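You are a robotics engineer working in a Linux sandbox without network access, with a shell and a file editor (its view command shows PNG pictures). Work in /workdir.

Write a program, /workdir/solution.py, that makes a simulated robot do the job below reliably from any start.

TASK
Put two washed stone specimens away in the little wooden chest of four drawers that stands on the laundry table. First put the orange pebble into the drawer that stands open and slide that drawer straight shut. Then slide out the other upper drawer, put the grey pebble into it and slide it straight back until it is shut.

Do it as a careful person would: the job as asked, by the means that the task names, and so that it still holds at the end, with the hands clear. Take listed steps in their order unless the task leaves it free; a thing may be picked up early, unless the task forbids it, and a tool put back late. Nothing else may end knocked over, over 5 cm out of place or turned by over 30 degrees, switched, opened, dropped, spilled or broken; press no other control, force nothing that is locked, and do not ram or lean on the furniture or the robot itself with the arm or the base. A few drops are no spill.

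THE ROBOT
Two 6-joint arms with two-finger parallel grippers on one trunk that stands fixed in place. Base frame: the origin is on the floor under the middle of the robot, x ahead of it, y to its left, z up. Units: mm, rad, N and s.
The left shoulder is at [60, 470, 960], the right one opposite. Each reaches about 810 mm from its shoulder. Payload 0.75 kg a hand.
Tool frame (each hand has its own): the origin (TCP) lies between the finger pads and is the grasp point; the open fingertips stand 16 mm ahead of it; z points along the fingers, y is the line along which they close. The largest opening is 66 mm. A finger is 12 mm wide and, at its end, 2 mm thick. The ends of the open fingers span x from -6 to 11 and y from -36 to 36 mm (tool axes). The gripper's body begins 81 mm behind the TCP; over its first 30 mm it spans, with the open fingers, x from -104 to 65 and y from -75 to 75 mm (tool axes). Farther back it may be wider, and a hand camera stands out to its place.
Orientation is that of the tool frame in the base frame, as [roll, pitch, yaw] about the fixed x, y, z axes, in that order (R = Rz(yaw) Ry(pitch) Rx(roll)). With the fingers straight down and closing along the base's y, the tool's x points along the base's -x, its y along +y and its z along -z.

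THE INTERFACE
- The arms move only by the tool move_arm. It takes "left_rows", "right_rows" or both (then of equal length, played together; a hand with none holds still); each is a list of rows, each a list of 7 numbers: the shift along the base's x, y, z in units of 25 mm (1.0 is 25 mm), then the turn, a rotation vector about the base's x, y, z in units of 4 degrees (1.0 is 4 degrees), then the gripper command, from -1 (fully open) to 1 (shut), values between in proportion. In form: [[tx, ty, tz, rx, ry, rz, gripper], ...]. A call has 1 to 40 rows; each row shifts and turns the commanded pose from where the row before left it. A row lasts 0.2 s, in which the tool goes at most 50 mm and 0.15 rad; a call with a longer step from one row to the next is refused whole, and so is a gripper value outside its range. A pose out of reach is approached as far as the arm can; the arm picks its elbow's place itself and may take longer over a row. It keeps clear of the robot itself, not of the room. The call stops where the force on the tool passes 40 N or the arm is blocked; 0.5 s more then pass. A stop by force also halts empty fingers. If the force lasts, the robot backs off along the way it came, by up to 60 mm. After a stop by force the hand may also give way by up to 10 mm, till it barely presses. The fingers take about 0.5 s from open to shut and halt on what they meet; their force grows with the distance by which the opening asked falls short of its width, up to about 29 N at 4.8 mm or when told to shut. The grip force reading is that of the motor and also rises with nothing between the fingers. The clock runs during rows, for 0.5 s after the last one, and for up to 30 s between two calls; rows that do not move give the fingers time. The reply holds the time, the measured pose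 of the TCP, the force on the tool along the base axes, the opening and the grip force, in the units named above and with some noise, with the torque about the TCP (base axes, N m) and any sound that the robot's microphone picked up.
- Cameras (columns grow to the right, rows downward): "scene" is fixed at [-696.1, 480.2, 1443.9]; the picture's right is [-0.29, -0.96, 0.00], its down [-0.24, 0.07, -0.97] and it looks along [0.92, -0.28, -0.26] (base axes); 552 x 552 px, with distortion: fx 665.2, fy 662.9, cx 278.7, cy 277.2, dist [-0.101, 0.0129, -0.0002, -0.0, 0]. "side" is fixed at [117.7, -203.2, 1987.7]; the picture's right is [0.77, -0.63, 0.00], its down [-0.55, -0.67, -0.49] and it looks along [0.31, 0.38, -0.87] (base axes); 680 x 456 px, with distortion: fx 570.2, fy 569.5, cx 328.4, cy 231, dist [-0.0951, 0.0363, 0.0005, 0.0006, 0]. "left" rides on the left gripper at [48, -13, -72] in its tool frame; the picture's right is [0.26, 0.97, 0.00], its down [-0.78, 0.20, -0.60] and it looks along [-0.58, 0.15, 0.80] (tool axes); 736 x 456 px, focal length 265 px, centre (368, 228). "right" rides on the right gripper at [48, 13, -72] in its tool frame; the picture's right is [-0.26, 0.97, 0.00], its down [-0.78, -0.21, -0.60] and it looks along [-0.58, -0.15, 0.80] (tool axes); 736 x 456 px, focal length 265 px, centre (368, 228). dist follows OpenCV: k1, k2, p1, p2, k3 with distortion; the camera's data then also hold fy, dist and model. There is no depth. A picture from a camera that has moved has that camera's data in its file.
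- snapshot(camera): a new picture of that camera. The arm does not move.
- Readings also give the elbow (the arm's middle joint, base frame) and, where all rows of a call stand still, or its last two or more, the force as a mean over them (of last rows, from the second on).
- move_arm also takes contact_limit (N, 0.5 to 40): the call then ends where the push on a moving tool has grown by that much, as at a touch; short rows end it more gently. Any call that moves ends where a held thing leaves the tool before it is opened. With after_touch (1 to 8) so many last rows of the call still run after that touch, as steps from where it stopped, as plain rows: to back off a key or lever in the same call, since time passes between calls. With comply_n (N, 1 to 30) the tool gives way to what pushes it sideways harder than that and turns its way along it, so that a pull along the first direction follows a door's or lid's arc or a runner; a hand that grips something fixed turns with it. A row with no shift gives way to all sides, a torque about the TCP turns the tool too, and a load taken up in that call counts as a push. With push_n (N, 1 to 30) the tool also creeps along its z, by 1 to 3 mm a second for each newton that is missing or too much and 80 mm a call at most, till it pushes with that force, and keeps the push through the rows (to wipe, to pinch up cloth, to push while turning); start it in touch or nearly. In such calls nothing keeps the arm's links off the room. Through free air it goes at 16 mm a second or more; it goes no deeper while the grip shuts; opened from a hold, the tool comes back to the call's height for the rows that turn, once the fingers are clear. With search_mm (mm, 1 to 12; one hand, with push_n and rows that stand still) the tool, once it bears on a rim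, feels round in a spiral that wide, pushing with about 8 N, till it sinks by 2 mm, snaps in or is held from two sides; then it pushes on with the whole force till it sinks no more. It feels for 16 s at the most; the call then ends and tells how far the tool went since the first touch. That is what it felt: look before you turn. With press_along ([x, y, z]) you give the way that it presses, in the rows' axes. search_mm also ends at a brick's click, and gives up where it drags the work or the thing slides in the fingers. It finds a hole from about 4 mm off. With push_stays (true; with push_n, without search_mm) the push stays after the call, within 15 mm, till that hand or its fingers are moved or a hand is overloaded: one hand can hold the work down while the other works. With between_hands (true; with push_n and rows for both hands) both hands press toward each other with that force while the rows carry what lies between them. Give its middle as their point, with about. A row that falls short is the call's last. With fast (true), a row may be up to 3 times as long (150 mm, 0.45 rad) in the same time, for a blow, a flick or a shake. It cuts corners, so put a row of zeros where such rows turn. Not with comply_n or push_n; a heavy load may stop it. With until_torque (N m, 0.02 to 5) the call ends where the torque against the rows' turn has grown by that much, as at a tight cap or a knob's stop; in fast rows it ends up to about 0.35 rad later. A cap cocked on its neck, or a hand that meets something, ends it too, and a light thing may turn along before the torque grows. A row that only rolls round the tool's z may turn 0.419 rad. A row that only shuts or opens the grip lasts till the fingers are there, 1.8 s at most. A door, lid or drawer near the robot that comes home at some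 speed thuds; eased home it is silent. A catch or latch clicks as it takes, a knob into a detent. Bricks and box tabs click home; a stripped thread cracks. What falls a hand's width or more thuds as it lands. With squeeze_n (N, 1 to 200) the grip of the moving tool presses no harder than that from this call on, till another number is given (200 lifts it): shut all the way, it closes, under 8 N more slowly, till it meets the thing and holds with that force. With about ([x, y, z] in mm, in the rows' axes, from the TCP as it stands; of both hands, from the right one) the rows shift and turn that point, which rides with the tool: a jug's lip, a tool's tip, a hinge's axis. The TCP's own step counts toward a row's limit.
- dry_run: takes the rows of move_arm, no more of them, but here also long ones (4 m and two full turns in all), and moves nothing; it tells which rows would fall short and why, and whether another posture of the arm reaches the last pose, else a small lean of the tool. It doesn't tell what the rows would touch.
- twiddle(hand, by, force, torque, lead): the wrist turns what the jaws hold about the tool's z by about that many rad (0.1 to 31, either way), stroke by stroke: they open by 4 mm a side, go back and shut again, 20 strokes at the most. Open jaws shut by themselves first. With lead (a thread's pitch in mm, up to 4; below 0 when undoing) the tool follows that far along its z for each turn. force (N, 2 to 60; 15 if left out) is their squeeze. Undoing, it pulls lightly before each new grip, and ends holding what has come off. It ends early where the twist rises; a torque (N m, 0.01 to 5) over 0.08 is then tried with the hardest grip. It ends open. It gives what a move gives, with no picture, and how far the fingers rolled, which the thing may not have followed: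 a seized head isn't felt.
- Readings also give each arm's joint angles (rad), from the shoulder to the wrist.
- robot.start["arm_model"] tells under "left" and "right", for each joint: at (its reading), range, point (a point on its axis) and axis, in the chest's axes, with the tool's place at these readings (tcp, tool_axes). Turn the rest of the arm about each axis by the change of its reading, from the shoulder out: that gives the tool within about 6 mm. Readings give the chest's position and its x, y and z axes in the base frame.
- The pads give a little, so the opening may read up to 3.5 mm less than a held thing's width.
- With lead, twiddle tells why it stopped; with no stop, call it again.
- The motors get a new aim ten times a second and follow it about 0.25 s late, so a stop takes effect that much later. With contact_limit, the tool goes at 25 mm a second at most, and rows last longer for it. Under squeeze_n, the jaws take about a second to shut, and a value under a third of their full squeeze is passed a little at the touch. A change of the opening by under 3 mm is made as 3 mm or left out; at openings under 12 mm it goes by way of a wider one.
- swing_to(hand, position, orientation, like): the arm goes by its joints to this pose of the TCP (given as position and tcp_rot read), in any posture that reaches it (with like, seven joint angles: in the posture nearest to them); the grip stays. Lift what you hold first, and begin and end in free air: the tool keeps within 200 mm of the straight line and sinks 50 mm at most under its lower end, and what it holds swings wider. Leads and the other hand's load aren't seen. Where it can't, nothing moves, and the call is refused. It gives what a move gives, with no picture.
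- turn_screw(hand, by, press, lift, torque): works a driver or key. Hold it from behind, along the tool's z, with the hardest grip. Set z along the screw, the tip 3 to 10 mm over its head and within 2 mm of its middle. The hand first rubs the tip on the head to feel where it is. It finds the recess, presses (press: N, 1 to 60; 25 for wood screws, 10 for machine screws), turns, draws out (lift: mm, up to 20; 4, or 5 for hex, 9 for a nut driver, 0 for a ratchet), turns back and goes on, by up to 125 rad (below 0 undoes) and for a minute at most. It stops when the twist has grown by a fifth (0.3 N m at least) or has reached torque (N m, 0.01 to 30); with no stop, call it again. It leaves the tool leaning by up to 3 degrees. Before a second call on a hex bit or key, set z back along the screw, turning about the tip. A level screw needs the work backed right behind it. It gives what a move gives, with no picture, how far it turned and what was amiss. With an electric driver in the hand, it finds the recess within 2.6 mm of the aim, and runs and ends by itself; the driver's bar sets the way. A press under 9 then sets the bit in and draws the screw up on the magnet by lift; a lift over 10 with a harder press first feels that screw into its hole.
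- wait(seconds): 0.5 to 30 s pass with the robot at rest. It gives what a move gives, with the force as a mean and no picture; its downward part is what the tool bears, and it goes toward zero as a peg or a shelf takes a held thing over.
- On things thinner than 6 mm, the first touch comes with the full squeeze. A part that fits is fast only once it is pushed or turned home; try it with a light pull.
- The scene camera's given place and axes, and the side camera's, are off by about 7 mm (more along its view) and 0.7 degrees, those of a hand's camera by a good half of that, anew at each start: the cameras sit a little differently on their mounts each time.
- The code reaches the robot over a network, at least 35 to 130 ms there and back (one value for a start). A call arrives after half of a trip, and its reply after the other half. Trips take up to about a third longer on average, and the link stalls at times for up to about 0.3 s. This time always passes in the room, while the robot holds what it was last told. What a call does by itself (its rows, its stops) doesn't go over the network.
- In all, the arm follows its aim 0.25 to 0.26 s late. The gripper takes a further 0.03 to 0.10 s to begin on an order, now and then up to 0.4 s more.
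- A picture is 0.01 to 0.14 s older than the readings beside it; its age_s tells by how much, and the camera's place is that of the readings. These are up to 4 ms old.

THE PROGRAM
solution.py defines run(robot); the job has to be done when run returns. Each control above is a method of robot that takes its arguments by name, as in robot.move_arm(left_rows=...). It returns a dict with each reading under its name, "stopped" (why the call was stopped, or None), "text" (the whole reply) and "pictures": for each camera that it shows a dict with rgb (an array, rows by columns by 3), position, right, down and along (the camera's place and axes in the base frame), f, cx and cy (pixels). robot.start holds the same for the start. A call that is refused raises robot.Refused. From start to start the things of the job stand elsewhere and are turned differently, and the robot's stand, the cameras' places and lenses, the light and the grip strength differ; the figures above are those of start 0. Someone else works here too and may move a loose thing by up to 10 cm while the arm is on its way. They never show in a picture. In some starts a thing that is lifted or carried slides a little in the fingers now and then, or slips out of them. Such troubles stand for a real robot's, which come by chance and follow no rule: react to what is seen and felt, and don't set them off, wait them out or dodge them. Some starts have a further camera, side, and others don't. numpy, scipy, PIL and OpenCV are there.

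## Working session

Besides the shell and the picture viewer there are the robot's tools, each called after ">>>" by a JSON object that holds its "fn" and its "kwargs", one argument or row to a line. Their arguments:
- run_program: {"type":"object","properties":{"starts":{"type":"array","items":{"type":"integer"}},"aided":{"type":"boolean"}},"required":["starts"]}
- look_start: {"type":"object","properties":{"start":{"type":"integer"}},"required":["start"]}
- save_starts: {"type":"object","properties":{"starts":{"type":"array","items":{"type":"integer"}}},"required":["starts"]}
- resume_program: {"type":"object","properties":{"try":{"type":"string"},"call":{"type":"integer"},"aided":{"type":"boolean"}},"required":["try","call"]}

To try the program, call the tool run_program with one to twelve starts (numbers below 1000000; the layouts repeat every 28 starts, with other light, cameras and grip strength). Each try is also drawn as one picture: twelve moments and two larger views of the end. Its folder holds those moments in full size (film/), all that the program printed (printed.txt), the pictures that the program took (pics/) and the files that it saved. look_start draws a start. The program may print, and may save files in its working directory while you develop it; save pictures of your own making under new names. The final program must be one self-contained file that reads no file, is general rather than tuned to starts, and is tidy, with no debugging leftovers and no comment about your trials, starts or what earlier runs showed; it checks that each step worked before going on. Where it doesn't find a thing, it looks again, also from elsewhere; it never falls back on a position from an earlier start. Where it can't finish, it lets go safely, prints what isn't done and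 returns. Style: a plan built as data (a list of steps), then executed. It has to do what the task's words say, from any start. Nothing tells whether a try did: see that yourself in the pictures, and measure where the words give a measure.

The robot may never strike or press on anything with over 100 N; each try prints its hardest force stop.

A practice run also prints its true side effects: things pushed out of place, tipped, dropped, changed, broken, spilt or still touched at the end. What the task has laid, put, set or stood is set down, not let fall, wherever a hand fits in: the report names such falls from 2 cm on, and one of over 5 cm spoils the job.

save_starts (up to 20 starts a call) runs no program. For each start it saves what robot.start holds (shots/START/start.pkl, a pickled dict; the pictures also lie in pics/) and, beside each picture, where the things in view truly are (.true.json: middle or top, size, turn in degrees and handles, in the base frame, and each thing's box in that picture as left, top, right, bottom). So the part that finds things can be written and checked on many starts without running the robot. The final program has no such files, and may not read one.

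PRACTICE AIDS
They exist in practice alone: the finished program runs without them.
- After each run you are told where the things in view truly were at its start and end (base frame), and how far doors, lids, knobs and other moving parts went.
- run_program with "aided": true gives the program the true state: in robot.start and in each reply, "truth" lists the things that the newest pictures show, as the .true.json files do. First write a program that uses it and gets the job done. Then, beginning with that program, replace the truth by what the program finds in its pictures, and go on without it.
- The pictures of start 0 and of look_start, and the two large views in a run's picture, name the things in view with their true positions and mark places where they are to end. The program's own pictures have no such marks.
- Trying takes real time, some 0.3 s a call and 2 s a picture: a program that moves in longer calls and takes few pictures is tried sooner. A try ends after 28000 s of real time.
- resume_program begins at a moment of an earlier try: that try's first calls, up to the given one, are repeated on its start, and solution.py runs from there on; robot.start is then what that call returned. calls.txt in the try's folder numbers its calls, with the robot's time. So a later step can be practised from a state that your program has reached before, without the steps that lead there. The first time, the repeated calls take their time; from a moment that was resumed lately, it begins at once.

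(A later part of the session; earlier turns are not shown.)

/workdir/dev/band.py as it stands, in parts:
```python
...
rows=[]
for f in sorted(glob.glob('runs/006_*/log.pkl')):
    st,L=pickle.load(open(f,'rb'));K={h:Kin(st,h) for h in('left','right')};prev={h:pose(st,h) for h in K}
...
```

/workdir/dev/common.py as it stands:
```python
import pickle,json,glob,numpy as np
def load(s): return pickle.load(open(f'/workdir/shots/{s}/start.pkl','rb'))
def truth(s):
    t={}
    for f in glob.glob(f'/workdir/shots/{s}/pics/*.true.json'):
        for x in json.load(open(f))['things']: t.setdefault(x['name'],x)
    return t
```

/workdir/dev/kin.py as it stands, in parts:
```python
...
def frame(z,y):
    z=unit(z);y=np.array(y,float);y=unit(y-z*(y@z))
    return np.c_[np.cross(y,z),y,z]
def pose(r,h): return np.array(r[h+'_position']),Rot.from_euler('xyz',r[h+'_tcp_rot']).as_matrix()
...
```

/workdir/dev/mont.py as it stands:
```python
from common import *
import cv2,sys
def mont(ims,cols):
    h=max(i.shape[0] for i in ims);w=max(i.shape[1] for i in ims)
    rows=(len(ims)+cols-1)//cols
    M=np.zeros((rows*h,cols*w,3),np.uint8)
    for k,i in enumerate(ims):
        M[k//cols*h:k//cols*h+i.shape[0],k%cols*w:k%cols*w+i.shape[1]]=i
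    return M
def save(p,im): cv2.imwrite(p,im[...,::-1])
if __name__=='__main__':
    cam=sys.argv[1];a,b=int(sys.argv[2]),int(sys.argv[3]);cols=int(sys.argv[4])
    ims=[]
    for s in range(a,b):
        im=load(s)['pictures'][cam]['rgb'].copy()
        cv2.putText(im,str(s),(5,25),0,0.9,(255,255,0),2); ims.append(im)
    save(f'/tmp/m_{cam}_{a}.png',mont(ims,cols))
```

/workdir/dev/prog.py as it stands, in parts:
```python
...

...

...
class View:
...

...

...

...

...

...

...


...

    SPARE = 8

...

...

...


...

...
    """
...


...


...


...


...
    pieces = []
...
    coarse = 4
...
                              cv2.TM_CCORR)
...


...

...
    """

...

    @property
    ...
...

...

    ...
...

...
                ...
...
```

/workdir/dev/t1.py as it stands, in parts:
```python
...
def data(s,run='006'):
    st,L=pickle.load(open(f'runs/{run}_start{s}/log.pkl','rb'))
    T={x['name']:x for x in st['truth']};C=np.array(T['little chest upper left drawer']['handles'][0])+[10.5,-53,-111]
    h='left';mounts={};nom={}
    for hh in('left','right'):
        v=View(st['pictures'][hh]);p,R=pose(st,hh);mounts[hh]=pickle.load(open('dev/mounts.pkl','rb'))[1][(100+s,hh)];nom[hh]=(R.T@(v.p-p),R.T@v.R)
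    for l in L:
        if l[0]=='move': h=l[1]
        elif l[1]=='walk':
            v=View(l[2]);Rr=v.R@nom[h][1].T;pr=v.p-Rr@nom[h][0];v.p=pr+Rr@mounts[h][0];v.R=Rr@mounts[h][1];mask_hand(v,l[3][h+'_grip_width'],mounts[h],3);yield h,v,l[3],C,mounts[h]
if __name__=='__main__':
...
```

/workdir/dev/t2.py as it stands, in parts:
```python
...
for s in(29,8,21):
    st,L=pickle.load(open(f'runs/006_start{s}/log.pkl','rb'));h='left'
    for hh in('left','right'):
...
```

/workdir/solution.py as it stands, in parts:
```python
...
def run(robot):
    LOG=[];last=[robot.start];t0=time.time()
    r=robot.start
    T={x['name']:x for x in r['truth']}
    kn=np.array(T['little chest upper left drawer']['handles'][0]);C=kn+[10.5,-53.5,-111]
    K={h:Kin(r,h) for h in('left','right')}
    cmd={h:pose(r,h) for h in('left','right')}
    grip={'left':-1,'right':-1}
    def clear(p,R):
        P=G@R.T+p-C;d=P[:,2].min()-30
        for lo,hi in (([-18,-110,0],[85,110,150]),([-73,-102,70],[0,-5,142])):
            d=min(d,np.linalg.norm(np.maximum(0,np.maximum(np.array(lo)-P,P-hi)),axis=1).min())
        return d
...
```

View /tmp/c.png

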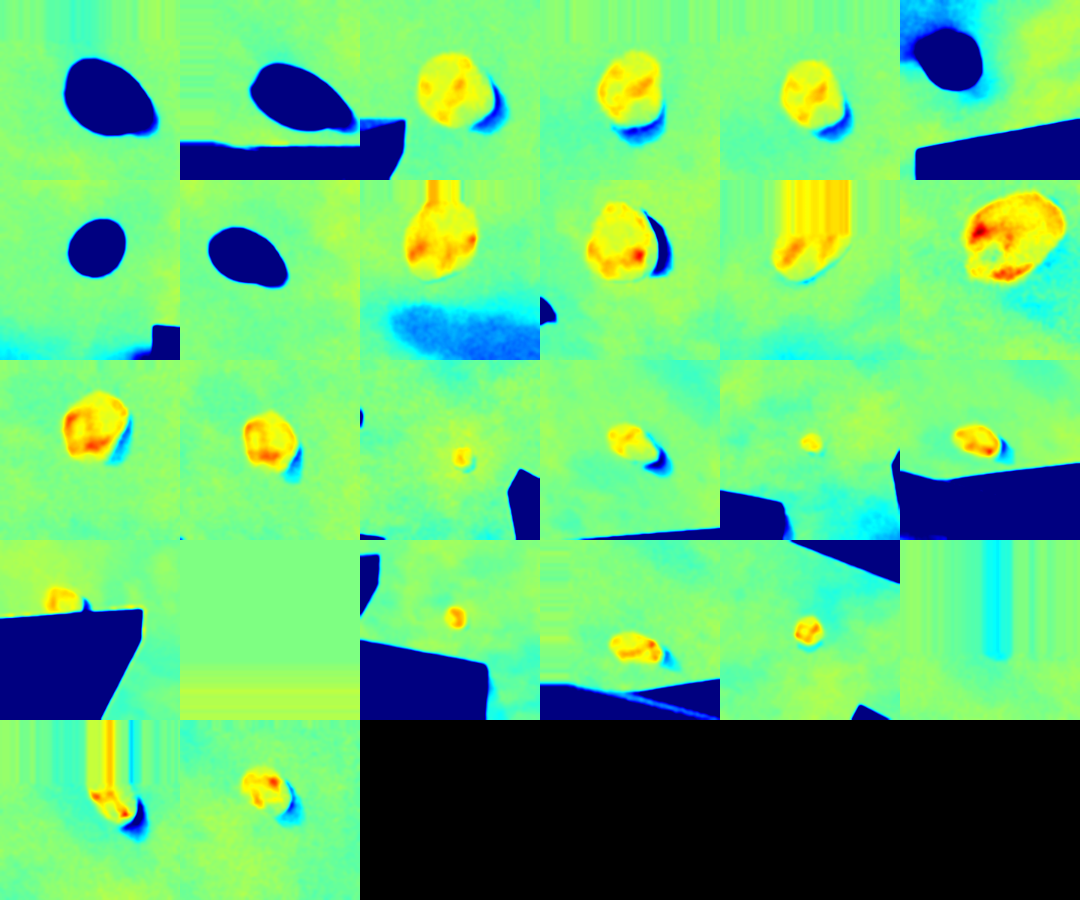

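```bash
cd /workdir; mkdir -p src
cat > src/10_geometry.py <<'E'
"""Put the orange and the grey pebble away in the upper drawers of the little chest.

Lengths are in mm and angles in rad. The chest's frame has its origin on the table under the
middle of the front, x into the chest, y to the left and z up.
"""
from dataclasses import dataclass
from itertools import product
from typing import NamedTuple

import cv2
import numpy as np
from scipy.spatial.transform import Rotation

# ------------------------------------------------------------------------------------ geometry

X_AXIS, Y_AXIS, UP = np.eye(3)


class Trouble(Exception):
    """A step cannot be done."""


def unit(vector):
    return np.asarray(vector, float) / np.linalg.norm(vector)


def rotation(vector):
    return cv2.Rodrigues(np.asarray(vector, float))[0]


def rotation_vector(matrix):
    return Rotation.from_matrix(matrix).as_rotvec()


def corners(xs, ys, zs):
    return np.array(list(product(xs, ys, zs)), float)


class Pose(NamedTuple):
    p: np.ndarray
    R: np.ndarray

    def __matmul__(self, other):
        return Pose(self.p + self.R @ other.p, self.R @ other.R)

    def inverse(self):
        return Pose(-self.R.T @ self.p, self.R.T)

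    def outer(self, points):
        """Points of this frame, in the frame around it."""
        return np.asarray(points, float) @ self.R.T + self.p

    def inner(self, points):
        """Points of the frame around, in this frame."""
        return (np.asarray(points, float) - self.p) @ self.R

    def shifted(self, shift):
        return Pose(self.p + shift, self.R)

    def nudged(self, change):
        return Pose(self.p + change[:3], rotation(change[3:6]) @ self.R)

    def change_to(self, other):
        return np.r_[other.p - self.p, rotation_vector(other.R @ self.R.T)]


def line(start, end, step, turn_step=0.1):
    """Evenly spaced poses after start, up to end."""
    change = start.change_to(end)
    count = int(max(np.linalg.norm(change[:3]) / step, np.linalg.norm(change[3:]) / turn_step)) + 1
    return [start.nudged(change * (i + 1) / count) for i in range(count)]


def aim(tilt, heading, closing=None):
    """Tool axes with the fingers tilted from straight down toward a heading.

    The fingers close as nearly as they can along the level direction at the angle closing,
    which by default lies across the heading.
    """
    closing = heading + np.pi / 2 if closing is None else closing
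    z = np.array([np.sin(tilt) * np.cos(heading), np.sin(tilt) * np.sin(heading), -np.cos(tilt)])
    y = np.array([np.cos(closing), np.sin(closing), 0.0])
    y = unit(y - z * (y @ z))
    return np.c_[np.cross(y, z), y, z]


E
cat > src/20_model.py <<'E'
# ------------------------------------------------------------------------------- the robot's build

SIDES = {"left": -1, "right": 1}
UPPER_ARM, FOREARM, HAND = np.array([60.0, 0.0, 300.0]), 300.0, 199.7
JOINT_LOW = np.array([-2.9, -1.7, 0.42, -2.9, 0.2, -2.9])
JOINT_HIGH = np.array([2.9, 1.15, 2.95, 2.9, 2.12, 2.9])
FULL_OPENING = 66.0
FINGERTIP = 16.0


def shoulder(hand):
    return np.array([60.0, -470.0 * SIDES[hand], 960.0])


def forward(hand, q):
    """The tool's pose at the joint angles q, and each joint's axis and a point on it."""
    side = SIDES[hand]
    links = ((side * UP, np.zeros(3)), (Y_AXIS, UPPER_ARM), (Y_AXIS, FOREARM * UP),
             (side * UP, np.zeros(3)), (Y_AXIS, np.zeros(3)), (side * UP, HAND * UP))
    p, R, axes, points = shoulder(hand), np.eye(3), [], []
    for angle, (axis, link) in zip(q, links):
        axes.append(R @ axis)
        points.append(p)
        R = R @ rotation(axis * angle)
        p = p + R @ link
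    return Pose(p, R), np.array(axes), np.array(points)


def inverse(hand, tool):
    """The joint angles that give the tool this pose; the elbow is straight if it is too far."""
    side = SIDES[hand]
    wrist = tool.p - HAND * tool.R[:, 2] - shoulder(hand)
    upper, crook = np.linalg.norm(UPPER_ARM), np.arctan2(UPPER_ARM[0], UPPER_ARM[2])
    waist = np.arctan2(wrist[1], wrist[0])
    bend = np.arccos(np.clip((wrist @ wrist - upper ** 2 - FOREARM ** 2) / (2 * upper * FOREARM), -1, 1))
    lift = (np.arctan2(np.hypot(wrist[0], wrist[1]), wrist[2]) - crook
            - np.arctan2(FOREARM * np.sin(bend), upper + FOREARM * np.cos(bend)))
    M = (rotation(UP * waist) @ rotation(Y_AXIS * (lift + bend + crook))).T @ tool.R
    return np.array([side * waist, lift, bend + crook, side * np.arctan2(M[1, 2], M[0, 2]),
                     np.arccos(np.clip(M[2, 2], -1, 1)), side * np.arctan2(M[2, 1], -M[2, 0])])


def finger_wedge(side, opening, length):
    """Corners of the last part of a finger, in the tool's frame."""
    return np.array([[x, side * (opening / 2 + y), FINGERTIP - s] for s in (0, length)
                     for x in (-1.55 - 0.361 * s, 8.13 + 0.202 * s)
                     for y in (0.099 * s, 2.05 + 0.435 * s)])


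def finger_root(side, opening):
    """Corners of the thick part of a finger, in the tool's frame."""
    outline = ((18, -33), (25, -38), (28, -45), (26, -52), (19, -57), (19, -66), (-24, -62),
               (-26, -48), (-22, -38))
    return np.array([[x, side * (opening / 2 + y), z] for x, z in outline for y in (5.5, 28)])


# ------------------------------------------------------------------------------- the chest's build

TABLE_HEIGHT = 900.0
CHEST_DEPTH, CHEST_HALF_WIDTH, CHEST_HEIGHT = 85.5, 110.0, 149.6
DRAWER_Y = (53.8, -53.8)
DRAWER_HALF_WIDTH, DRAWER_FACE, DRAWER_BOTTOM, DRAWER_RIM = 47.9, -1.9, 76.2, 139.6
DRAWER_ROUNDING, DRAWER_BOTTOM_ROUNDING = 10.8, 6.1
DRAWER_TRAVEL, DRAWER_FLOOR, DRAWER_WALL = 55.0, 80.0, 4.0
KNOB_RADIUS, KNOB_END, KNOB_HEIGHT, LOWER_KNOB_HEIGHT = 5.5, -17.4, 111.0, 42.6


class Part(NamedTuple):
    points: np.ndarray
    is_knob: bool
    drawer: int


def drawer_shell(drawer, opening):
    """Corners of the part of an upper drawer that stands out of the chest."""
    quarter = np.linspace(0, np.pi / 2, 4)
    levels = [(DRAWER_RIM, 0)] + [(DRAWER_BOTTOM + DRAWER_BOTTOM_ROUNDING * (1 - np.sin(a)),
                                   DRAWER_BOTTOM_ROUNDING * (1 - np.cos(a))) for a in quarter]
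    points = []
    for (z, inset), side in product(levels, (1, -1)):
        radius = DRAWER_ROUNDING - inset
        points += [[DRAWER_FACE + DRAWER_ROUNDING - radius * np.cos(a) - opening,
                    side * (DRAWER_HALF_WIDTH - DRAWER_ROUNDING + radius * np.sin(a)), z]
                   for a in quarter]
        points.append([12, side * (DRAWER_HALF_WIDTH - inset), z])
    return np.array(points) + DRAWER_Y[drawer] * Y_AXIS


def chest_parts(openings):
    """The chest as convex parts, the body first; drawer is -1 for those that never slide."""
    parts = [Part(corners((0, CHEST_DEPTH), (-CHEST_HALF_WIDTH, CHEST_HALF_WIDTH), (0, CHEST_HEIGHT)),
                  False, -1)]
    circle = np.linspace(0, 2 * np.pi, 14, endpoint=False)
    knob = np.array([[x, KNOB_RADIUS * np.cos(a), KNOB_RADIUS * np.sin(a)]
                     for x in (DRAWER_FACE, KNOB_END) for a in circle])
    for drawer, (y, opening) in enumerate(zip(DRAWER_Y, openings)):
        if opening > 12:
            parts.append(Part(drawer_shell(drawer, opening), False, drawer))
        parts.append(Part(knob + [-opening, y, KNOB_HEIGHT], True, drawer))
        parts.append(Part(knob + [0, y, LOWER_KNOB_HEIGHT], True, -1))
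    return parts


E
cat > src/30_pictures.py <<'E'
# ------------------------------------------------------------------------------------ pictures


def ramp(values, low, high):
    return np.clip((values - low) / (high - low), 0, 1).astype(np.float32)


def sample(image, pixels):
    pixels = np.asarray(pixels, np.float32)
    return cv2.remap(image, pixels[..., 0], pixels[..., 1], cv2.INTER_LINEAR,
                     borderMode=cv2.BORDER_REPLICATE)


def fill_hull(image, pixels, value=1):
    cv2.fillConvexPoly(image, cv2.convexHull(np.clip(pixels, -9000, 9000).astype(np.int32)), value)


class View:
    """A picture without distortion, with its colours as log ratios against the pale surfaces."""

    def __init__(self, picture):
        rgb = picture["rgb"]
        self.focal = np.array([picture["f"], picture.get("fy", picture["f"])])
        self.centre = np.array([picture["cx"], picture["cy"]]) - 0.5
        if "dist" in picture:
            matrix = np.r_[np.c_[np.diag(self.focal), self.centre], [UP]]
            rgb = cv2.undistort(rgb, matrix, np.array(picture["dist"], float))
        axes = np.c_[picture["right"], picture["down"], picture["along"]]
        self.camera = Pose(np.array(picture["position"], float), Rotation.from_matrix(axes).as_matrix())
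        self.size = np.array(rgb.shape[1::-1])
        self.clear = np.ones(rgb.shape[:2], np.float32)
        self.hand = self.q = None

        red, self.green, self.blue = cv2.split(cv2.GaussianBlur(rgb.astype(np.float32), (0, 0), 0.7))
        r, g, b = np.log(red + 4), np.log(self.green + 4), np.log(self.blue + 4)
        light = (r + g + b) / 3
        pale = (light >= np.percentile(light, 65)) & (np.abs(r - b) <= max(0.5, np.percentile(np.abs(r - b), 20)))
        if not pale.any():
            pale = light >= np.median(light)
        self.redness, self.yellowness, self.light = (
            value - np.median(value[pale]) for value in (r - g, g - b, light))
        self.wood = (ramp(self.yellowness, 0.2, 0.4) * ramp(self.redness, -0.02, 0.06)
                     * ramp(self.light, -2.6, -2.3))

    def pixels(self, local):
        """Where points of the camera's own frame lie in the picture."""
        return local[..., :2] / np.maximum(local[..., 2:], 5) * self.focal + self.centre

    def rays(self, pixels):
        """Directions through pixels, in the camera's own frame."""
        flat = (np.asarray(pixels, float) - self.centre) / self.focal
        return np.concatenate([flat, np.ones_like(flat[..., :1])], axis=-1)

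    def shows(self, local, margin=4):
        """Whether points of the camera's own frame are in the picture and not hidden by the hand."""
        pixels = self.pixels(local)
        within = (local[..., 2] > 10) & ((pixels > margin) & (pixels < self.size - margin)).all(-1)
        column, row = np.moveaxis(np.where(within[..., None], pixels, 0).round().astype(int), -1, 0)
        return within & (self.clear[row, column] > 0.5)

    def hide(self, local, grow=4):
        """Mark the part of the picture that a convex body of the camera's own frame covers."""
        cover = np.zeros(self.clear.shape, np.uint8)
        fill_hull(cover, self.pixels(local))
        self.clear[cv2.dilate(cover, np.ones((2 * grow + 1, 2 * grow + 1), np.uint8)) > 0] = 0


class Across:
    """Samples of a picture on short lines across an expected edge, half a pixel apart."""

    SPARE = 8

    def __init__(self, pixels, normals, reach):
        steps = np.arange(-2 * reach - self.SPARE, 2 * reach + self.SPARE + 1) / 2
        self.offsets, self.reach = steps[self.SPARE:-self.SPARE], reach
        lines = pixels[:, None] + normals[:, None] * steps[:, None]
        along = 1.2 * np.c_[-normals[:, 1], normals[:, 0]][:, None]
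        self.lines = (lines - along, lines, lines + along)

    def read(self, image):
        """A function that gives the image's values so many pixels farther out."""
        values = sum(sample(image, points) for points in self.lines) / 3
        return lambda shift: values[:, self.SPARE + int(2 * shift):][:, :len(self.offsets)]

    def best(self, score, slope):
        """For each line, the offset of the steepest slope near the best score, and that score."""
        rows = np.arange(len(score))
        peak = (score * (1 - 0.4 * np.abs(self.offsets) / self.reach)).argmax(1)
        near = np.clip(peak[:, None] + np.arange(-3, 4), 0, len(self.offsets) - 1)
        weight = slope[rows[:, None], near]
        weight = np.maximum(weight - 0.6 * weight.max(1, keepdims=True), 0) + 1e-9
        return (self.offsets[near] * weight).sum(1) / weight.sum(1), score[rows, peak]


def rim(view, local, spacing):
    """Points along the outline of a convex body of the camera's frame.

    Gives the points, their outward normals in the picture, and the outline's corners there.
    """
    pixels = view.pixels(local)
    order = cv2.convexHull(pixels.astype(np.float32), returnPoints=False)[:, 0]
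    sides = np.roll(pixels[order], -1, 0) - pixels[order]
    lengths = np.linalg.norm(sides, axis=1) + 1e-9
    ends = np.r_[0, np.cumsum(lengths)]
    places = np.arange(0.5, ends[-1], max(spacing, ends[-1] / 400))
    side = np.searchsorted(ends, places) - 1
    part = ((places - ends[side]) / lengths[side])[:, None]
    first, second = local[order[side]], local[np.roll(order, -1)[side]]
    near, far = np.maximum(first[:, 2:], 5) * part, np.maximum(second[:, 2:], 5) * (1 - part)
    normals = np.c_[sides[side, 1], -sides[side, 0]] / lengths[side, None]
    return first + (second - first) * near / (near + far), normals, pixels[order]


def covered(outline, pixels, margin=0):
    sides = np.roll(outline, -1, 0) - outline
    normals = np.c_[sides[:, 1], -sides[:, 0]] / (np.linalg.norm(sides, axis=1)[:, None] + 1e-9)
    return (pixels @ normals.T - (outline * normals).sum(1) < margin).all(1)


def edge_errors(view, camera, points, normals, found):
    """How far found edges lie outside the points' pictures, and how the camera's pose moves those."""
    local = camera.inner(points)
    slopes = normals * view.focal
    slopes = np.c_[slopes, -(slopes * local[:, :2]).sum(1) / local[:, 2]] / local[:, 2:] @ camera.R.T
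    return found - (view.pixels(local) * normals).sum(1), np.c_[-slopes, np.cross(slopes, points - camera.p)]


def edge_weights(errors, reach):
    return 1 / (1 + (errors / max(0.7, reach / 5)) ** 2) ** 2 / max(1.5, reach / 2) ** 2


def fit_mount(view, opening, nominal):
    """The hand camera's pose on the tool, from the outline of the dark fingers in its picture."""
    mount, stiffness = nominal, 1 / np.array([3, 3, 3, 0.005, 0.005, 0.005]) ** 2
    for reach in (30, 20, 12, 8, 5, 3, 3):
        local, normals = (np.concatenate(both) for both in zip(
            *(rim(view, mount.inner(finger_wedge(side, opening, 41)), 6)[:2] for side in (1, -1))))
        keep = view.shows(local) & (mount.outer(local)[:, 2] > FINGERTIP - 40)
        points, normals, pixels = mount.outer(local[keep]), normals[keep], view.pixels(local[keep])
        across = Across(pixels, normals, reach)
        green = across.read(view.green)
        slope = green(1) - green(-1)
        offset, score = across.best(slope / (green(-3) + 15), slope)
        for _ in range(3):
            errors, jacobian = edge_errors(view, mount, points, normals, (pixels * normals).sum(1) + offset)
            weighted = jacobian.T * (score > 0.5) * edge_weights(errors, reach) * 2
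            mount = mount.nudged(np.linalg.solve(weighted @ jacobian + np.diag(stiffness),
                                                 weighted @ errors - stiffness * nominal.change_to(mount)))
    return mount, np.mean((score > 0.5) & (np.abs(errors) < 1))


class Edges(NamedTuple):
    """The chest's outline as a camera should see it, and where the picture has an edge near it."""
    points: np.ndarray
    normals: np.ndarray
    drawer: np.ndarray
    offset: np.ndarray
    found: np.ndarray
    sure: np.ndarray


def chest_edges(view, camera, openings, reach):
    """Seek the outline of the wood, and of the knobs if reach is short; camera is in the chest's frame."""
    parts = chest_parts(openings)
    rims = [rim(view, camera.inner(part.points), 2.5 if part.is_knob else 5) for part in parts]
    pieces = []
    for part, (local, normals, own) in zip(parts, rims):
        pixels, keep = view.pixels(local), view.shows(local)
        on_wood = np.zeros(len(local), bool)
        for other, (_, _, outline) in zip(parts, rims):
            if outline is own or (part.is_knob and other.is_knob):
                continue
            if not part.is_knob:
                keep &= ~covered(outline, pixels, 2)
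                continue
            on_wood |= covered(outline, pixels)
            if other.drawer not in (-1, part.drawer):
                keep &= ~covered(outline, pixels, 3)
        if reach > 8 or camera.p[0] > part.points[:, 0].max() - 5:
            keep &= ~on_wood
        pieces.append((local[keep], normals[keep], on_wood[keep], np.full(keep.sum(), part.drawer)))
    local, normals, on_wood, drawer = (np.concatenate(column) for column in zip(*pieces))
    if len(local) < 10:
        return None
    pixels = view.pixels(local)
    across = Across(pixels, normals, reach)
    wood, blue, red, yellow, clear = (across.read(image) for image in (
        view.wood, view.blue, view.redness, view.yellowness, view.clear))
    warmer = np.maximum(yellow(-3.5) + red(-3.5), yellow(-2) + red(-2)) - yellow(2.5) - red(2.5)
    brown = np.maximum(np.maximum(wood(-3.5), wood(-2)) * (1 - wood(2.5)),
                       ramp(warmer, 0.2, 0.4) * (1 - ramp(yellow(2.5), 0.3, 0.5)))
    border = (blue(1) - blue(-1)) / (blue(3) + 20) * brown
    knob = 2.5 * (red(-1) - red(1)) * (red(-2.5) - red(2.5) > 0.05) * wood(2.5)
    offset, score = across.best(np.where(on_wood[:, None], knob, border) * (clear(0) > 0.9),
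                                np.where(on_wood[:, None], red(-1) - red(1), blue(1) - blue(-1)))
    return Edges(camera.outer(local), normals, drawer, offset, (pixels * normals).sum(1) + offset, score > 0.13)


def turn_onto_wood(view, camera, openings, reach):
    """The small turn of the camera that best lays the chest's shape on the wood in the picture."""
    coarse = 4
    width, height = view.size // coarse
    shape = np.zeros((height, width), np.float32)
    for part in chest_parts(openings):
        if not part.is_knob:
            fill_hull(shape, view.pixels(camera.inner(part.points)) / coarse)
    if shape.sum() < 5:
        return np.zeros(3)
    margin = int(reach * view.focal[0] / coarse) + 1
    wood = cv2.resize((view.wood - 0.45) * view.clear, (width, height), interpolation=cv2.INTER_AREA)
    match = cv2.matchTemplate(np.pad(wood, margin), 2 * shape - cv2.dilate(shape, np.ones((9, 9), np.uint8)),
                              cv2.TM_CCORR)
    shift = (np.array(cv2.minMaxLoc(match)[3]) - margin) * coarse
    middle = np.argwhere(shape > 0).mean(0)[::-1] * coarse
    return camera.R @ np.cross(unit(view.rays(middle + shift)), unit(view.rays(middle)))


E
cat > src/40_estimate.py <<'E'
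# -------------------------------------------------------- where the chest and the hands truly are

CHEST, OPENINGS, WOBBLE = slice(0, 4), slice(4, 6), slice(24, 30)
ARM_ERRORS = {"left": slice(6, 15), "right": slice(15, 24)}
ARM_SPREAD = np.r_[np.radians([1.5, 0.8, 0.8, 3.5, 1.5, 2.5]), 4, 4, 4]


class Estimate:
    """A Kalman filter fed with the chest's outline in the pictures.

    Its state is the chest's place and yaw, how far each upper drawer is open, each arm's joint
    offsets and base shift, and the error of the one picture at hand.
    """

    def __init__(self):
        self.state = np.zeros(30)
        self.state[2] = TABLE_HEIGHT
        self.covariance = np.diag(np.r_[1, 1, 4, 0.01, 0.1, 0.1, ARM_SPREAD, ARM_SPREAD, np.ones(6)] ** 2)
        self.mounts = {}

    @property
    def chest(self):
        return Pose(self.state[:3].copy(), rotation(UP * self.state[3]))

    @property
    def table(self):
        return self.state[2]

    @property
    def openings(self):
        return self.state[OPENINGS].copy()

    def copy(self):
        twin = Estimate()
        twin.take(self)
        return twin

    def take(self, other):
        self.state, self.covariance, self.mounts = other.state.copy(), other.covariance.copy(), other.mounts

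    def reset(self, indices, values, spreads):
        self.state[indices] = values
        self.covariance[indices, :] = self.covariance[:, indices] = 0
        self.covariance[indices, indices] = np.square(spreads)

    def put_chest(self, x, y, yaw):
        self.reset([0, 1, 3], [x, y, yaw], [20, 20, 0.12])

    def put_drawer(self, drawer, opening, spread=1.5):
        self.reset([OPENINGS.start + drawer], [opening], [spread])

    def loosen_chest(self, spread):
        self.covariance[[0, 1, 3], [0, 1, 3]] += np.array([spread, spread, spread / 150]) ** 2

    def tool(self, hand, q):
        """The true pose of a tool when its joints read q."""
        errors = self.state[ARM_ERRORS[hand]]
        return forward(hand, q + errors[:6])[0].shifted(errors[6:])

    def joints(self, hand, tool):
        """What the joints read when the tool truly has this pose."""
        errors = self.state[ARM_ERRORS[hand]]
        return inverse(hand, tool.shifted(-errors[6:])) - errors[:6]

    def camera(self, view):
        return self.tool(view.hand, view.q) @ self.mounts[view.hand] if view.hand else view.camera

    def camera_at_chest(self, view):
        """The camera's pose in the chest's frame, and how it changes with the state."""
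        chest, camera, slopes = self.chest, self.camera(view), np.zeros((6, len(self.state)))
        if view.hand:
            block = ARM_ERRORS[view.hand]
            errors = self.state[block]
            _, axes, points = forward(view.hand, view.q + errors[:6])
            slopes[:, block] = np.c_[np.c_[np.cross(axes, camera.p - errors[6:] - points), axes].T, np.eye(6, 3)]
        slopes[:, CHEST] = -np.c_[np.eye(6, 3), np.r_[np.cross(UP, camera.p - chest.p), UP]]
        slopes[:, WOBBLE] = np.eye(6)
        return chest.inverse() @ camera.nudged(self.state[WOBBLE]), np.kron(np.eye(2), chest.R.T) @ slopes

    def fit(self, view):
        """Take in a picture; gives how many outline points agree with it, and how many do not."""
        wobble = (0.7, 0.003) if view.hand else (8, 0.012)
        self.reset(np.r_[WOBBLE], 0, np.repeat(wobble, 3))
        self.loosen_chest(0.5)
        before, stiffness = self.state.copy(), np.linalg.inv(self.covariance)
        camera, slopes = self.camera_at_chest(view)
        spread = np.diag(slopes @ self.covariance @ slopes.T)
        doubt = np.sqrt(spread[:3].max() / (camera.p @ camera.p) + spread[3:].max())
        if doubt > 0.03:
            turn = turn_onto_wood(view, camera, self.openings, min(3 * doubt, 0.45))
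            self.state[WOBBLE.start + 3:] = self.chest.R @ turn
        for reach in (24, 16, 10, 6, 4, 3, 3)[0 if doubt > 0.015 else 1:]:
            openings = self.openings
            edges = chest_edges(view, self.camera_at_chest(view)[0], openings, reach)
            if edges is None:
                return 0, 0
            slides = edges.drawer[:, None] == [0, 1]
            for _ in range(3):
                camera, slopes = self.camera_at_chest(view)
                points = edges.points - np.outer(slides @ (self.openings - openings), X_AXIS)
                errors, by_camera = edge_errors(view, camera, points, edges.normals, edges.found)
                jacobian = by_camera @ slopes
                jacobian[:, OPENINGS] = by_camera[:, :1] * slides
                weighted = jacobian.T * edges.sure * edge_weights(errors, reach)
                information = weighted @ jacobian + stiffness
                self.state += np.linalg.solve(information, weighted @ errors - stiffness @ (self.state - before))
        self.covariance = np.linalg.inv(information)
        self.surprise = (self.state - before) @ stiffness @ (self.state - before)
        agree = int((edges.sure & (np.abs(errors) < 1.5)).sum())
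        return agree, len(errors) - agree


E
cat > dev/build.py <<'E'
import glob,sys
src=''.join(open(f).read() for f in sorted(glob.glob('/workdir/src/*.py'))).rstrip()+'\n'
open('/workdir/dev/prog.py','w').write(src)
if len(sys.argv)>1:
    tail=''.join('\n\n'+open(f'/workdir/dev/{n}.py').read() for n in sys.argv[1:] if n!='final')
    open('/workdir/solution.py','w').write(src+tail)
E
python3 dev/build.py
cat > dev/dv.py <<'E'
import sys,pickle,time
sys.path.insert(0,'/workdir/dev')
from prog import *
import prog
from mont import mont,save
from common import load,truth
np.set_printoptions(linewidth=200,suppress=True,precision=1)
def rpose(r,h): return Pose(np.array(r[h+'_position']),Rotation.from_euler('xyz',r[h+'_tcp_rot']).as_matrix())
def rgb_of(pic):
    rgb=pic['rgb']
    if 'dist' in pic: rgb=cv2.undistort(rgb,np.array([[pic['f'],0,pic['cx']-.5],[0,pic['fy'],pic['cy']-.5],[0,0,1]]),np.array(pic['dist'],float))
    return rgb.copy()
def draw(rgb,v,E):
    im=rgb.copy();m=v.clear==0;im[m]=im[m]*.7+[0,0,50]
    cam=E.camera_at_chest(v)[0];e=chest_edges(v,cam,E.openings,3)
    if e is not None:
        for u,s,o in zip(v.pixels(cam.inner(e.points)),e.sure,e.offset): cv2.circle(im,tuple(u.round().astype(int)),1,(0,255,0) if s and abs(o)<1.5 else (255,0,0),-1)
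    return im
E
cat > dev/t6.py <<'E'
from dv import *
ims=[]
for s in(29,8,21):
    st,L=pickle.load(open(f'runs/006_start{s}/log.pkl','rb'))
    T={x['name']:x for x in st['truth']};C=np.array(T['little chest upper left drawer']['handles'][0])+[10.5,-53,-111]
    E=Estimate();E.put_chest(C[0]+10,C[1]-12,0.05);E.put_drawer(1,55);nom={}
    for h in SIDES:
        v=View(st['pictures'][h]);nom[h]=rpose(st,h).inverse()@v.camera;E.mounts[h],g=fit_mount(v,st[h+'_grip_width'],nom[h])
        old=pickle.load(open('dev/mounts.pkl','rb'))[1][(100+s,h)];print(h,g,nom[h].change_to(E.mounts[h])*[1,1,1,57,57,57],Pose(*old).change_to(E.mounts[h])*[1,1,1,57,57,57])
    for l in L:
        if l[0]=='move': h=l[1]
        elif l[1]=='walk':
            t=time.time();v=View(l[2]);v.hand=h;v.q=inverse(h,v.camera@nom[h].inverse());w=l[3][h+'_grip_width']
            for sd in(1,-1): v.hide(E.mounts[h].inner(finger_wedge(sd,w,56)));v.hide(E.mounts[h].inner(finger_root(sd,w)))
            a=E.chest.inverse()@E.tool(h,v.q);F=E.copy();r=F.fit(v);b=F.chest.inverse()@F.tool(h,v.q)
            ok=r[0]>35 and r[0]>r[1]*1.2
            print(s,h[0],r,'OK' if ok else '--',round(getattr(F,'surprise',0)),'pred err',a.change_to(b)*[1,1,1,57,57,57],F.openings,round(time.time()-t,2))
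            if ok:E.take(F)
            if r[1]>r[0]*.25: ims.append(cv2.resize(draw(l[2]['rgb'],v,F),None,fx=.66,fy=.66,interpolation=cv2.INTER_AREA))
    print(E.state[:3]-C,np.degrees(E.state[6:12]),E.state[12:15],np.degrees(E.state[15:21]),E.state[21:24])
save('/tmp/c.png',mont(ims[:12],3))
E
python3 dev/t6.py
```

```text
left 0.963302752293578 [-7.  -3.   3.8 -0.2 -0.1  0.2] [ 0.1  0.3 -0.2  0.1 -0.   0.1]
right 0.9489795918367347 [ 0.8  1.6  0.4 -0.3 -0.2  0.2] [ 0. -0. -0. -0. -0. -0.]
29 l (101, 18) OK 1 pred err [  2.2 -17.1  -3.9   1.    0.4   2.9] [-0. 55.] 0.05
29 l (41, 57) -- 4 pred err [ 3.2 -2.9  7.7 -1.9 -0.5 -0.7] [-0. 55.] 0.04
29 l (41, 11) OK 1 pred err [ 0.7 -1.9  4.4 -1.4 -0.3 -1.1] [-0. 55.] 0.04
29 l (169, 26) OK 0 pred err [ 0.2 -0.2 -0.2  0.   0.  -0. ] [-0.  55.3] 0.04
29 l (63, 20) OK 0 pred err [ 0.1  0.4 -0.2  0.  -0.   0. ] [-0.  55.3] 0.03
29 l (29, 7) -- 0 pred err [ 0.   0.1  0.  -0.  -0.   0. ] [-0.  55.3] 0.04
29 l (7, 25) -- 0 pred err [-0.  0. -0.  0.  0.  0.] [-0.  55.3] 0.03
29 l (33, 20) -- 1 pred err [-0.2  0.2 -0.1  0.1  0.1 -0. ] [-0.  55.3] 0.03
29 l (147, 33) OK 1 pred err [ 0.5 -0.3  0.2 -0.   0.  -0. ] [ 0.  55.3] 0.04
29 l (54, 0) OK 0 pred err [-0.1  0.  -0.1 -0.  -0.  -0.1] [-0.  55.2] 0.03
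29 l (65, 13) OK 1 pred err [-0.4  0.2  0.1 -0.  -0.   0.1] [-0.  55.1] 0.04
29 l (99, 23) OK 1 pred err [-0.1 -0.1 -0.1  0.1  0.   0. ] [-0. 55.] 0.04
29 l (110, 26) OK 1 pred err [ 0.1  0.2 -0.1  0.   0.   0. ] [-0. 55.] 0.04
29 l (111, 37) OK 0 pred err [-0.1  0.1  0.2  0.   0.  -0. ] [-0. 55.] 0.04
29 l (152, 22) OK 0 pred err [-0.2 -0.2  0.1  0.  -0.   0. ] [-0.  54.9] 0.04
29 l (188, 16) OK 1 pred err [ 0.4 -0.6 -0.  -0.   0.   0.1] [-0. 55.] 0.04
[ 0.8 -6.2 -0.7] [-0.3 -0.   0.   1.8 -0.4 -2.4] [ 0.4 -0.2  0.7] [0. 0. 0. 0. 0. 0.] [0. 0. 0.]
left 0.9550561797752809 [ 3.9 -2.1 -3.7 -0.2 -0.   0.3] [ 0.1  0.2 -0.1  0.1 -0.   0. ]
right 0.9270833333333334 [ 1.7 -4.4 -1.   0.1  0.1  0.2] [ 0.1 -0.2 -0.  -0.1 -0.1 -0.1]
8 l (142, 9) OK 1 pred err [  8.3 -18.9  -4.    1.6   0.2   3.6] [-0.  55.1] 0.04
8 l (89, 3) OK 0 pred err [ 0.   0.6  0.5 -0.   0.   0.1] [-0. 55.] 0.03
8 l (255, 14) OK 1 pred err [ 0.3 -2.1  1.3 -0.5 -0.  -0.4] [-0.  54.8] 0.05
8 l (158, 3) OK 0 pred err [-0.3 -0.1  0.   0.  -0.   0.1] [-0.  54.8] 0.04
8 l (217, 8) OK 1 pred err [-0.  -0.3 -0.5 -0.   0.  -0.1] [-0.  54.9] 0.04
8 l (217, 25) OK 1 pred err [ 0.2 -0.1 -0.2 -0.  -0.  -0.1] [ 0. 55.] 0.04
8 l (131, 11) OK 0 pred err [-0.1  0.1 -0.1 -0.   0.   0. ] [ 0. 55.] 0.04
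8 l (129, 7) OK 1 pred err [-0.1 -0.1  0.1  0.  -0.   0.1] [ 0. 55.] 0.04
8 l (180, 12) OK 0 pred err [-0.   0.1 -0.1  0.   0.  -0. ] [ 0. 55.] 0.04
8 l (88, 9) OK 0 pred err [-0.2 -0.2  0.   0.  -0.   0. ] [ 0. 55.] 0.03
8 l (78, 7) OK 0 pred err [ 0.2 -0.2  0.1  0.  -0.   0.1] [ 0. 55.] 0.03
8 l (123, 3) OK 1 pred err [-0.4  0.1  0.1  0.  -0.   0.1] [-0.  55.1] 0.04
8 l (113, 7) OK 1 pred err [-0.2  0.1 -0.2  0.   0.  -0.1] [-0.  55.1] 0.04
8 l (100, 1) OK 0 pred err [ 0.1 -0.1  0.  -0.  -0.   0. ] [-0.  55.1] 0.04
8 l (142, 5) OK 0 pred err [ 0.1  0.3 -0.  -0.   0.  -0. ] [-0.  55.1] 0.04
8 l (121, 6) OK 1 pred err [-0.2  0.1  0.1  0.   0.   0. ] [-0. 55.] 0.04
8 r (149, 6) OK 5 pred err [-12.7  14.3   7.4  -2.9  -5.2   5.3] [-0. 55.] 0.04
8 r (184, 3) OK 0 pred err [-1.3  0.5 -0.5 -0.1  0.1 -0.3] [-0.  55.1] 0.04
8 r (103, 17) OK 1 pred err [-0.3  0.8  0.   0.2  0.1  0.2] [-0.  55.1] 0.04
8 r (96, 8) OK 0 pred err [ 0.1  0.3 -0.1  0.   0.  -0. ] [-0. 55.] 0.03
8 r (139, 7) OK 0 pred err [-0.  -0.  -0.1 -0.  -0.1 -0. ] [-0. 55.] 0.04
8 r (129, 14) OK 0 pred err [ 0.2 -0.2  0.   0.   0.  -0. ] [-0. 55.] 0.03
8 r (36, 0) OK 0 pred err [-0.   0.1 -0.1  0.   0.   0. ] [-0.  55.1] 0.03
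8 r (147, 19) OK 0 pred err [ 0.3 -0.5  0.1 -0.   0.   0.1] [-0.  55.1] 0.04
8 r (93, 9) OK 0 pred err [-0.1  0.3 -0.1 -0.  -0.  -0. ] [-0. 55.] 0.03
8 r (148, 16) OK 0 pred err [-0.2 -0.1  0.1 -0.   0.   0. ] [-0.  55.1] 0.03
[-2.6  2.3 -0. ] [ 0.2 -0.3  0.6 -1.6  1.4  1.7] [ 1.4 -2.1  0. ] [ 1.9  0.  -0.1 -4.9 -0.2 -2.1] [-0.8  1.5  0. ]
left 1.0 [ 2.  -4.1  2.3  0.1 -0.2 -0.1] [-0.1  0.2 -0.2  0.   0.1  0.1]
right 0.9722222222222222 [-1.5 -1.5  5.2  0.1 -0.1 -0.1] [ 0.  -0.  -0.1  0.   0.  -0. ]
21 l (128, 16) OK 2 pred err [ -2.4 -20.5   4.2   3.1  -1.    2.3] [ 0. 55.] 0.04
21 l (98, 20) OK 1 pred err [-0.2 -0.8  1.1 -0.2 -0.2 -0.4] [-0.  54.5] 0.04
21 l (195, 24) OK 5 pred err [ 1.7  2.4  0.2  0.1 -0.2 -0.8] [ 0.  54.9] 0.04
21 l (152, 27) OK 2 pred err [-0.8  0.7 -0.6 -0.1  0.2 -0.3] [ 0.  54.9] 0.04
21 l (154, 23) OK 1 pred err [ 0.5  0.4 -0.1 -0.  -0.  -0.2] [ 0.  54.9] 0.04
21 l (91, 11) OK 2 pred err [ 0.4 -0.2  0.1 -0.1  0.  -0.2] [ 0.  54.9] 0.04
21 l (244, 29) OK 1 pred err [-0.   0.4 -0.  -0.1  0.  -0. ] [-0.  54.9] 0.04
21 l (188, 10) OK 2 pred err [ 0.3 -0.1  0.1 -0.  -0.  -0.1] [-0.  54.9] 0.04
21 l (193, 11) OK 1 pred err [ 0.1 -0.1  0.  -0.  -0.  -0. ] [-0.  54.9] 0.04
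21 l (130, 88) OK 0 pred err [ 0.1  0.2  0.1 -0.   0.  -0.1] [-0.  54.9] 0.04
21 l (206, 27) OK 1 pred err [-0.1  0.1  0.  -0.  -0.   0. ] [-0.  54.9] 0.04
21 l (79, 15) OK 1 pred err [-0.  -0.3  0.  -0.  -0.   0. ] [-0.  54.9] 0.03
21 l (112, 19) OK 0 pred err [-0.2  0.1  0.  -0.  -0.   0. ] [-0.  54.9] 0.04
21 l (132, 22) OK 1 pred err [-0.3  0.1  0.   0.  -0.   0. ] [-0. 55.] 0.04
21 l (164, 27) OK 1 pred err [ 0.7  0.4 -0.1 -0.  -0.  -0.2] [ 0. 55.] 0.04
21 l (175, 26) OK 0 pred err [ 0.1  0.  -0.  -0.  -0.  -0. ] [-0. 55.] 0.04
21 r (176, 16) OK 2 pred err [-2.3  7.9  6.6 -0.6 -2.8  1.1] [-0. 55.] 0.05
21 r (150, 18) OK 0 pred err [ 0.3 -0.3  0.2 -0.1 -0.1  0.1] [-0. 55.] 0.04
21 r (81, 6) OK 1 pred err [ 0.5 -0.3  0.2 -0.2 -0.1 -0.4] [-0. 55.] 0.04
21 r (134, 14) OK 1 pred err [ 0.1  0.6 -0.1  0.1  0.  -0. ] [-0. 55.] 0.04
21 r (158, 17) OK 0 pred err [-0.1  0.1 -0.   0.  -0.  -0. ] [-0. 55.] 0.04
21 r (82, 9) OK 0 pred err [-0.1 -0.1  0.   0.   0.   0. ] [-0. 55.] 0.03
21 r (144, 24) OK 0 pred err [ 0.  -0.2 -0.   0.  -0.   0.1] [-0. 55.] 0.04
21 r (125, 10) OK 0 pred err [-0.1 -0.2  0.  -0.   0.  -0. ] [-0. 55.] 0.04
21 r (202, 14) OK 1 pred err [ 0.4 -0.2 -0.1 -0.   0.   0.1] [-0. 55.] 0.04
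21 r (153, 20) OK 1 pred err [ 0.  -0.2 -0.1 -0.   0.  -0. ] [-0. 55.] 0.04
[ 2.5  0.5 -0.5] [ 0.4 -0.3  0.1 -1.4 -0.  -2.8] [ 0.7 -0.7  0.2] [ 1.3  0.1 -0.1 -3.2 -0.8  0.8] [-0.5  0.2  0.3]
```

View /tmp/c.png

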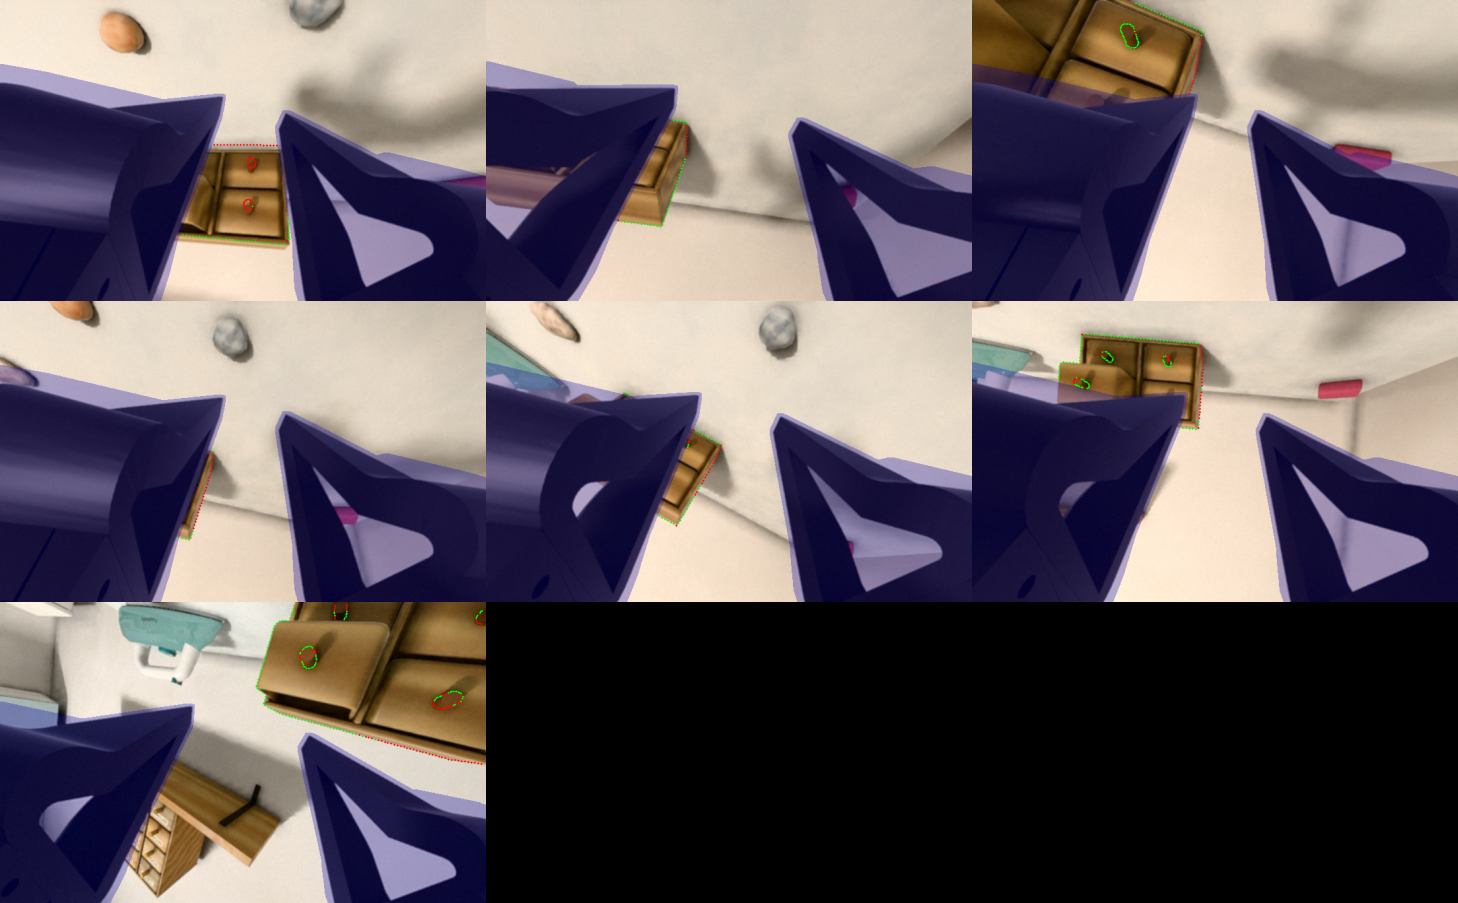

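```bash
cd /workdir; cat > dev/band2.py <<'E'
from dv import *
import glob
rows=[]
for f in sorted(glob.glob('runs/006_*/log.pkl')):
    st,L=pickle.load(open(f,'rb'));prev={h:rpose(st,h) for h in SIDES}
    # true initial command: exact down orientation, +2 mm
    Rd=aim(0,0);bias={h:(np.array([0,0,2.]),rpose(st,h).R.T@Rd) for h in SIDES}
    for l in L:
        if l[0]!='move': continue
        _,h,p,R,r,tag=l;P=Pose(p,R);P0=prev[h];prev[h]=P
        fix=lambda X:Pose(X.p+bias[h][0],X.R@bias[h][1])
        q=inverse(h,rpose(r,h));qc=inverse(h,fix(P));qb=inverse(h,fix(P.nudged(P.change_to(P0)*.25)))
        T,A,Pt=forward(h,q)
        lev=np.cross(A,T.p-100*T.R[:,2]-Pt)[:,2];lev[4]=np.cross(A[4],T.p-Pt[4])[2]/2;lev[3]=np.cross(A[3],T.p-Pt[3])[2]/2
        if tag=='walk': rows.append((f[14:16]+h[0],qc-q,qc-qb,lev))
for j in range(6):
    print('joint',j)
    for sg in(1,-1):
        S=[r for r in rows if r[2][j]*sg>0.025]
        x=np.array([r[3][j] for r in S]);y=np.array([r[1][j]*1000 for r in S])
        c=np.polyfit(x,y,1) if x.std()>5 else [0,y.mean()]
        print(' dir',sg,len(S),'fit %.3f %.1f'%tuple(c),'sd %.1f'%np.std(y-np.polyval(c,x)),'lever %.0f..%.0f'%(x.min(),x.max()),{k:round(float(np.mean([r[1][j]*1000-np.polyval(c,r[3][j]) for r in S if r[0]==k])),1) for k in sorted({r[0] for r in S})})
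E
python3 dev/band2.py
```

```text
joint 0
 dir 1 19 fit 0.000 0.0 sd 2.4 lever 0..0 {'21l': 1.1, '21r': 2.0, '29l': -0.8, '8/l': -0.8, '8/r': 0.9}
 dir -1 22 fit 0.000 -6.5 sd 2.3 lever 0..0 {'21l': 1.7, '21r': 1.9, '29l': -1.9, '8/l': 0.1, '8/r': -0.3}
joint 1
 dir 1 31 fit 0.011 6.0 sd 5.6 lever -559..-363 {'21l': -3.8, '21r': -1.1, '29l': 2.8, '8/l': -1.7, '8/r': 6.0}
 dir -1 14 fit 0.096 6.8 sd 3.3 lever -483..-294 {'21l': -1.1, '21r': -4.3, '29l': -0.2, '8/l': 0.7, '8/r': 2.4}
joint 2
 dir 1 24 fit -0.100 -34.0 sd 4.7 lever -386..-309 {'21l': -0.9, '21r': 1.0, '29l': -1.0, '8/l': 2.7, '8/r': -3.1}
 dir -1 29 fit -0.095 -52.1 sd 8.3 lever -367..-266 {'21l': 3.2, '21r': -4.8, '29l': 2.3, '8/l': 2.0, '8/r': -11.5}
joint 3
 dir 1 27 fit 0.034 7.1 sd 4.0 lever -70..-1 {'21l': 1.8, '21r': -3.3, '29l': 1.8, '8/l': 0.5, '8/r': -1.9}
 dir -1 30 fit 0.166 5.9 sd 6.5 lever -85..-3 {'21l': -1.2, '21r': -0.5, '29l': -0.7, '8/l': 1.9, '8/r': 1.0}
joint 4
 dir 1 31 fit 0.088 7.1 sd 6.0 lever -69..-4 {'21l': 0.2, '21r': 3.7, '29l': -1.8, '8/l': -1.7, '8/r': 4.8}
 dir -1 24 fit 0.097 -3.6 sd 5.4 lever -80..15 {'21l': 2.0, '21r': 0.0, '29l': 0.2, '8/l': -6.3, '8/r': 4.7}
joint 5
 dir 1 29 fit 0.000 -2.8 sd 8.2 lever -0..0 {'21l': 0.4, '21r': 1.3, '29l': 2.7, '8/l': -4.1, '8/r': 1.9}
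 dir -1 28 fit 0.000 -8.4 sd 4.5 lever -0..0 {'21l': -3.1, '21r': 0.3, '29l': -1.2, '8/l': 0.9, '8/r': 3.7}
```

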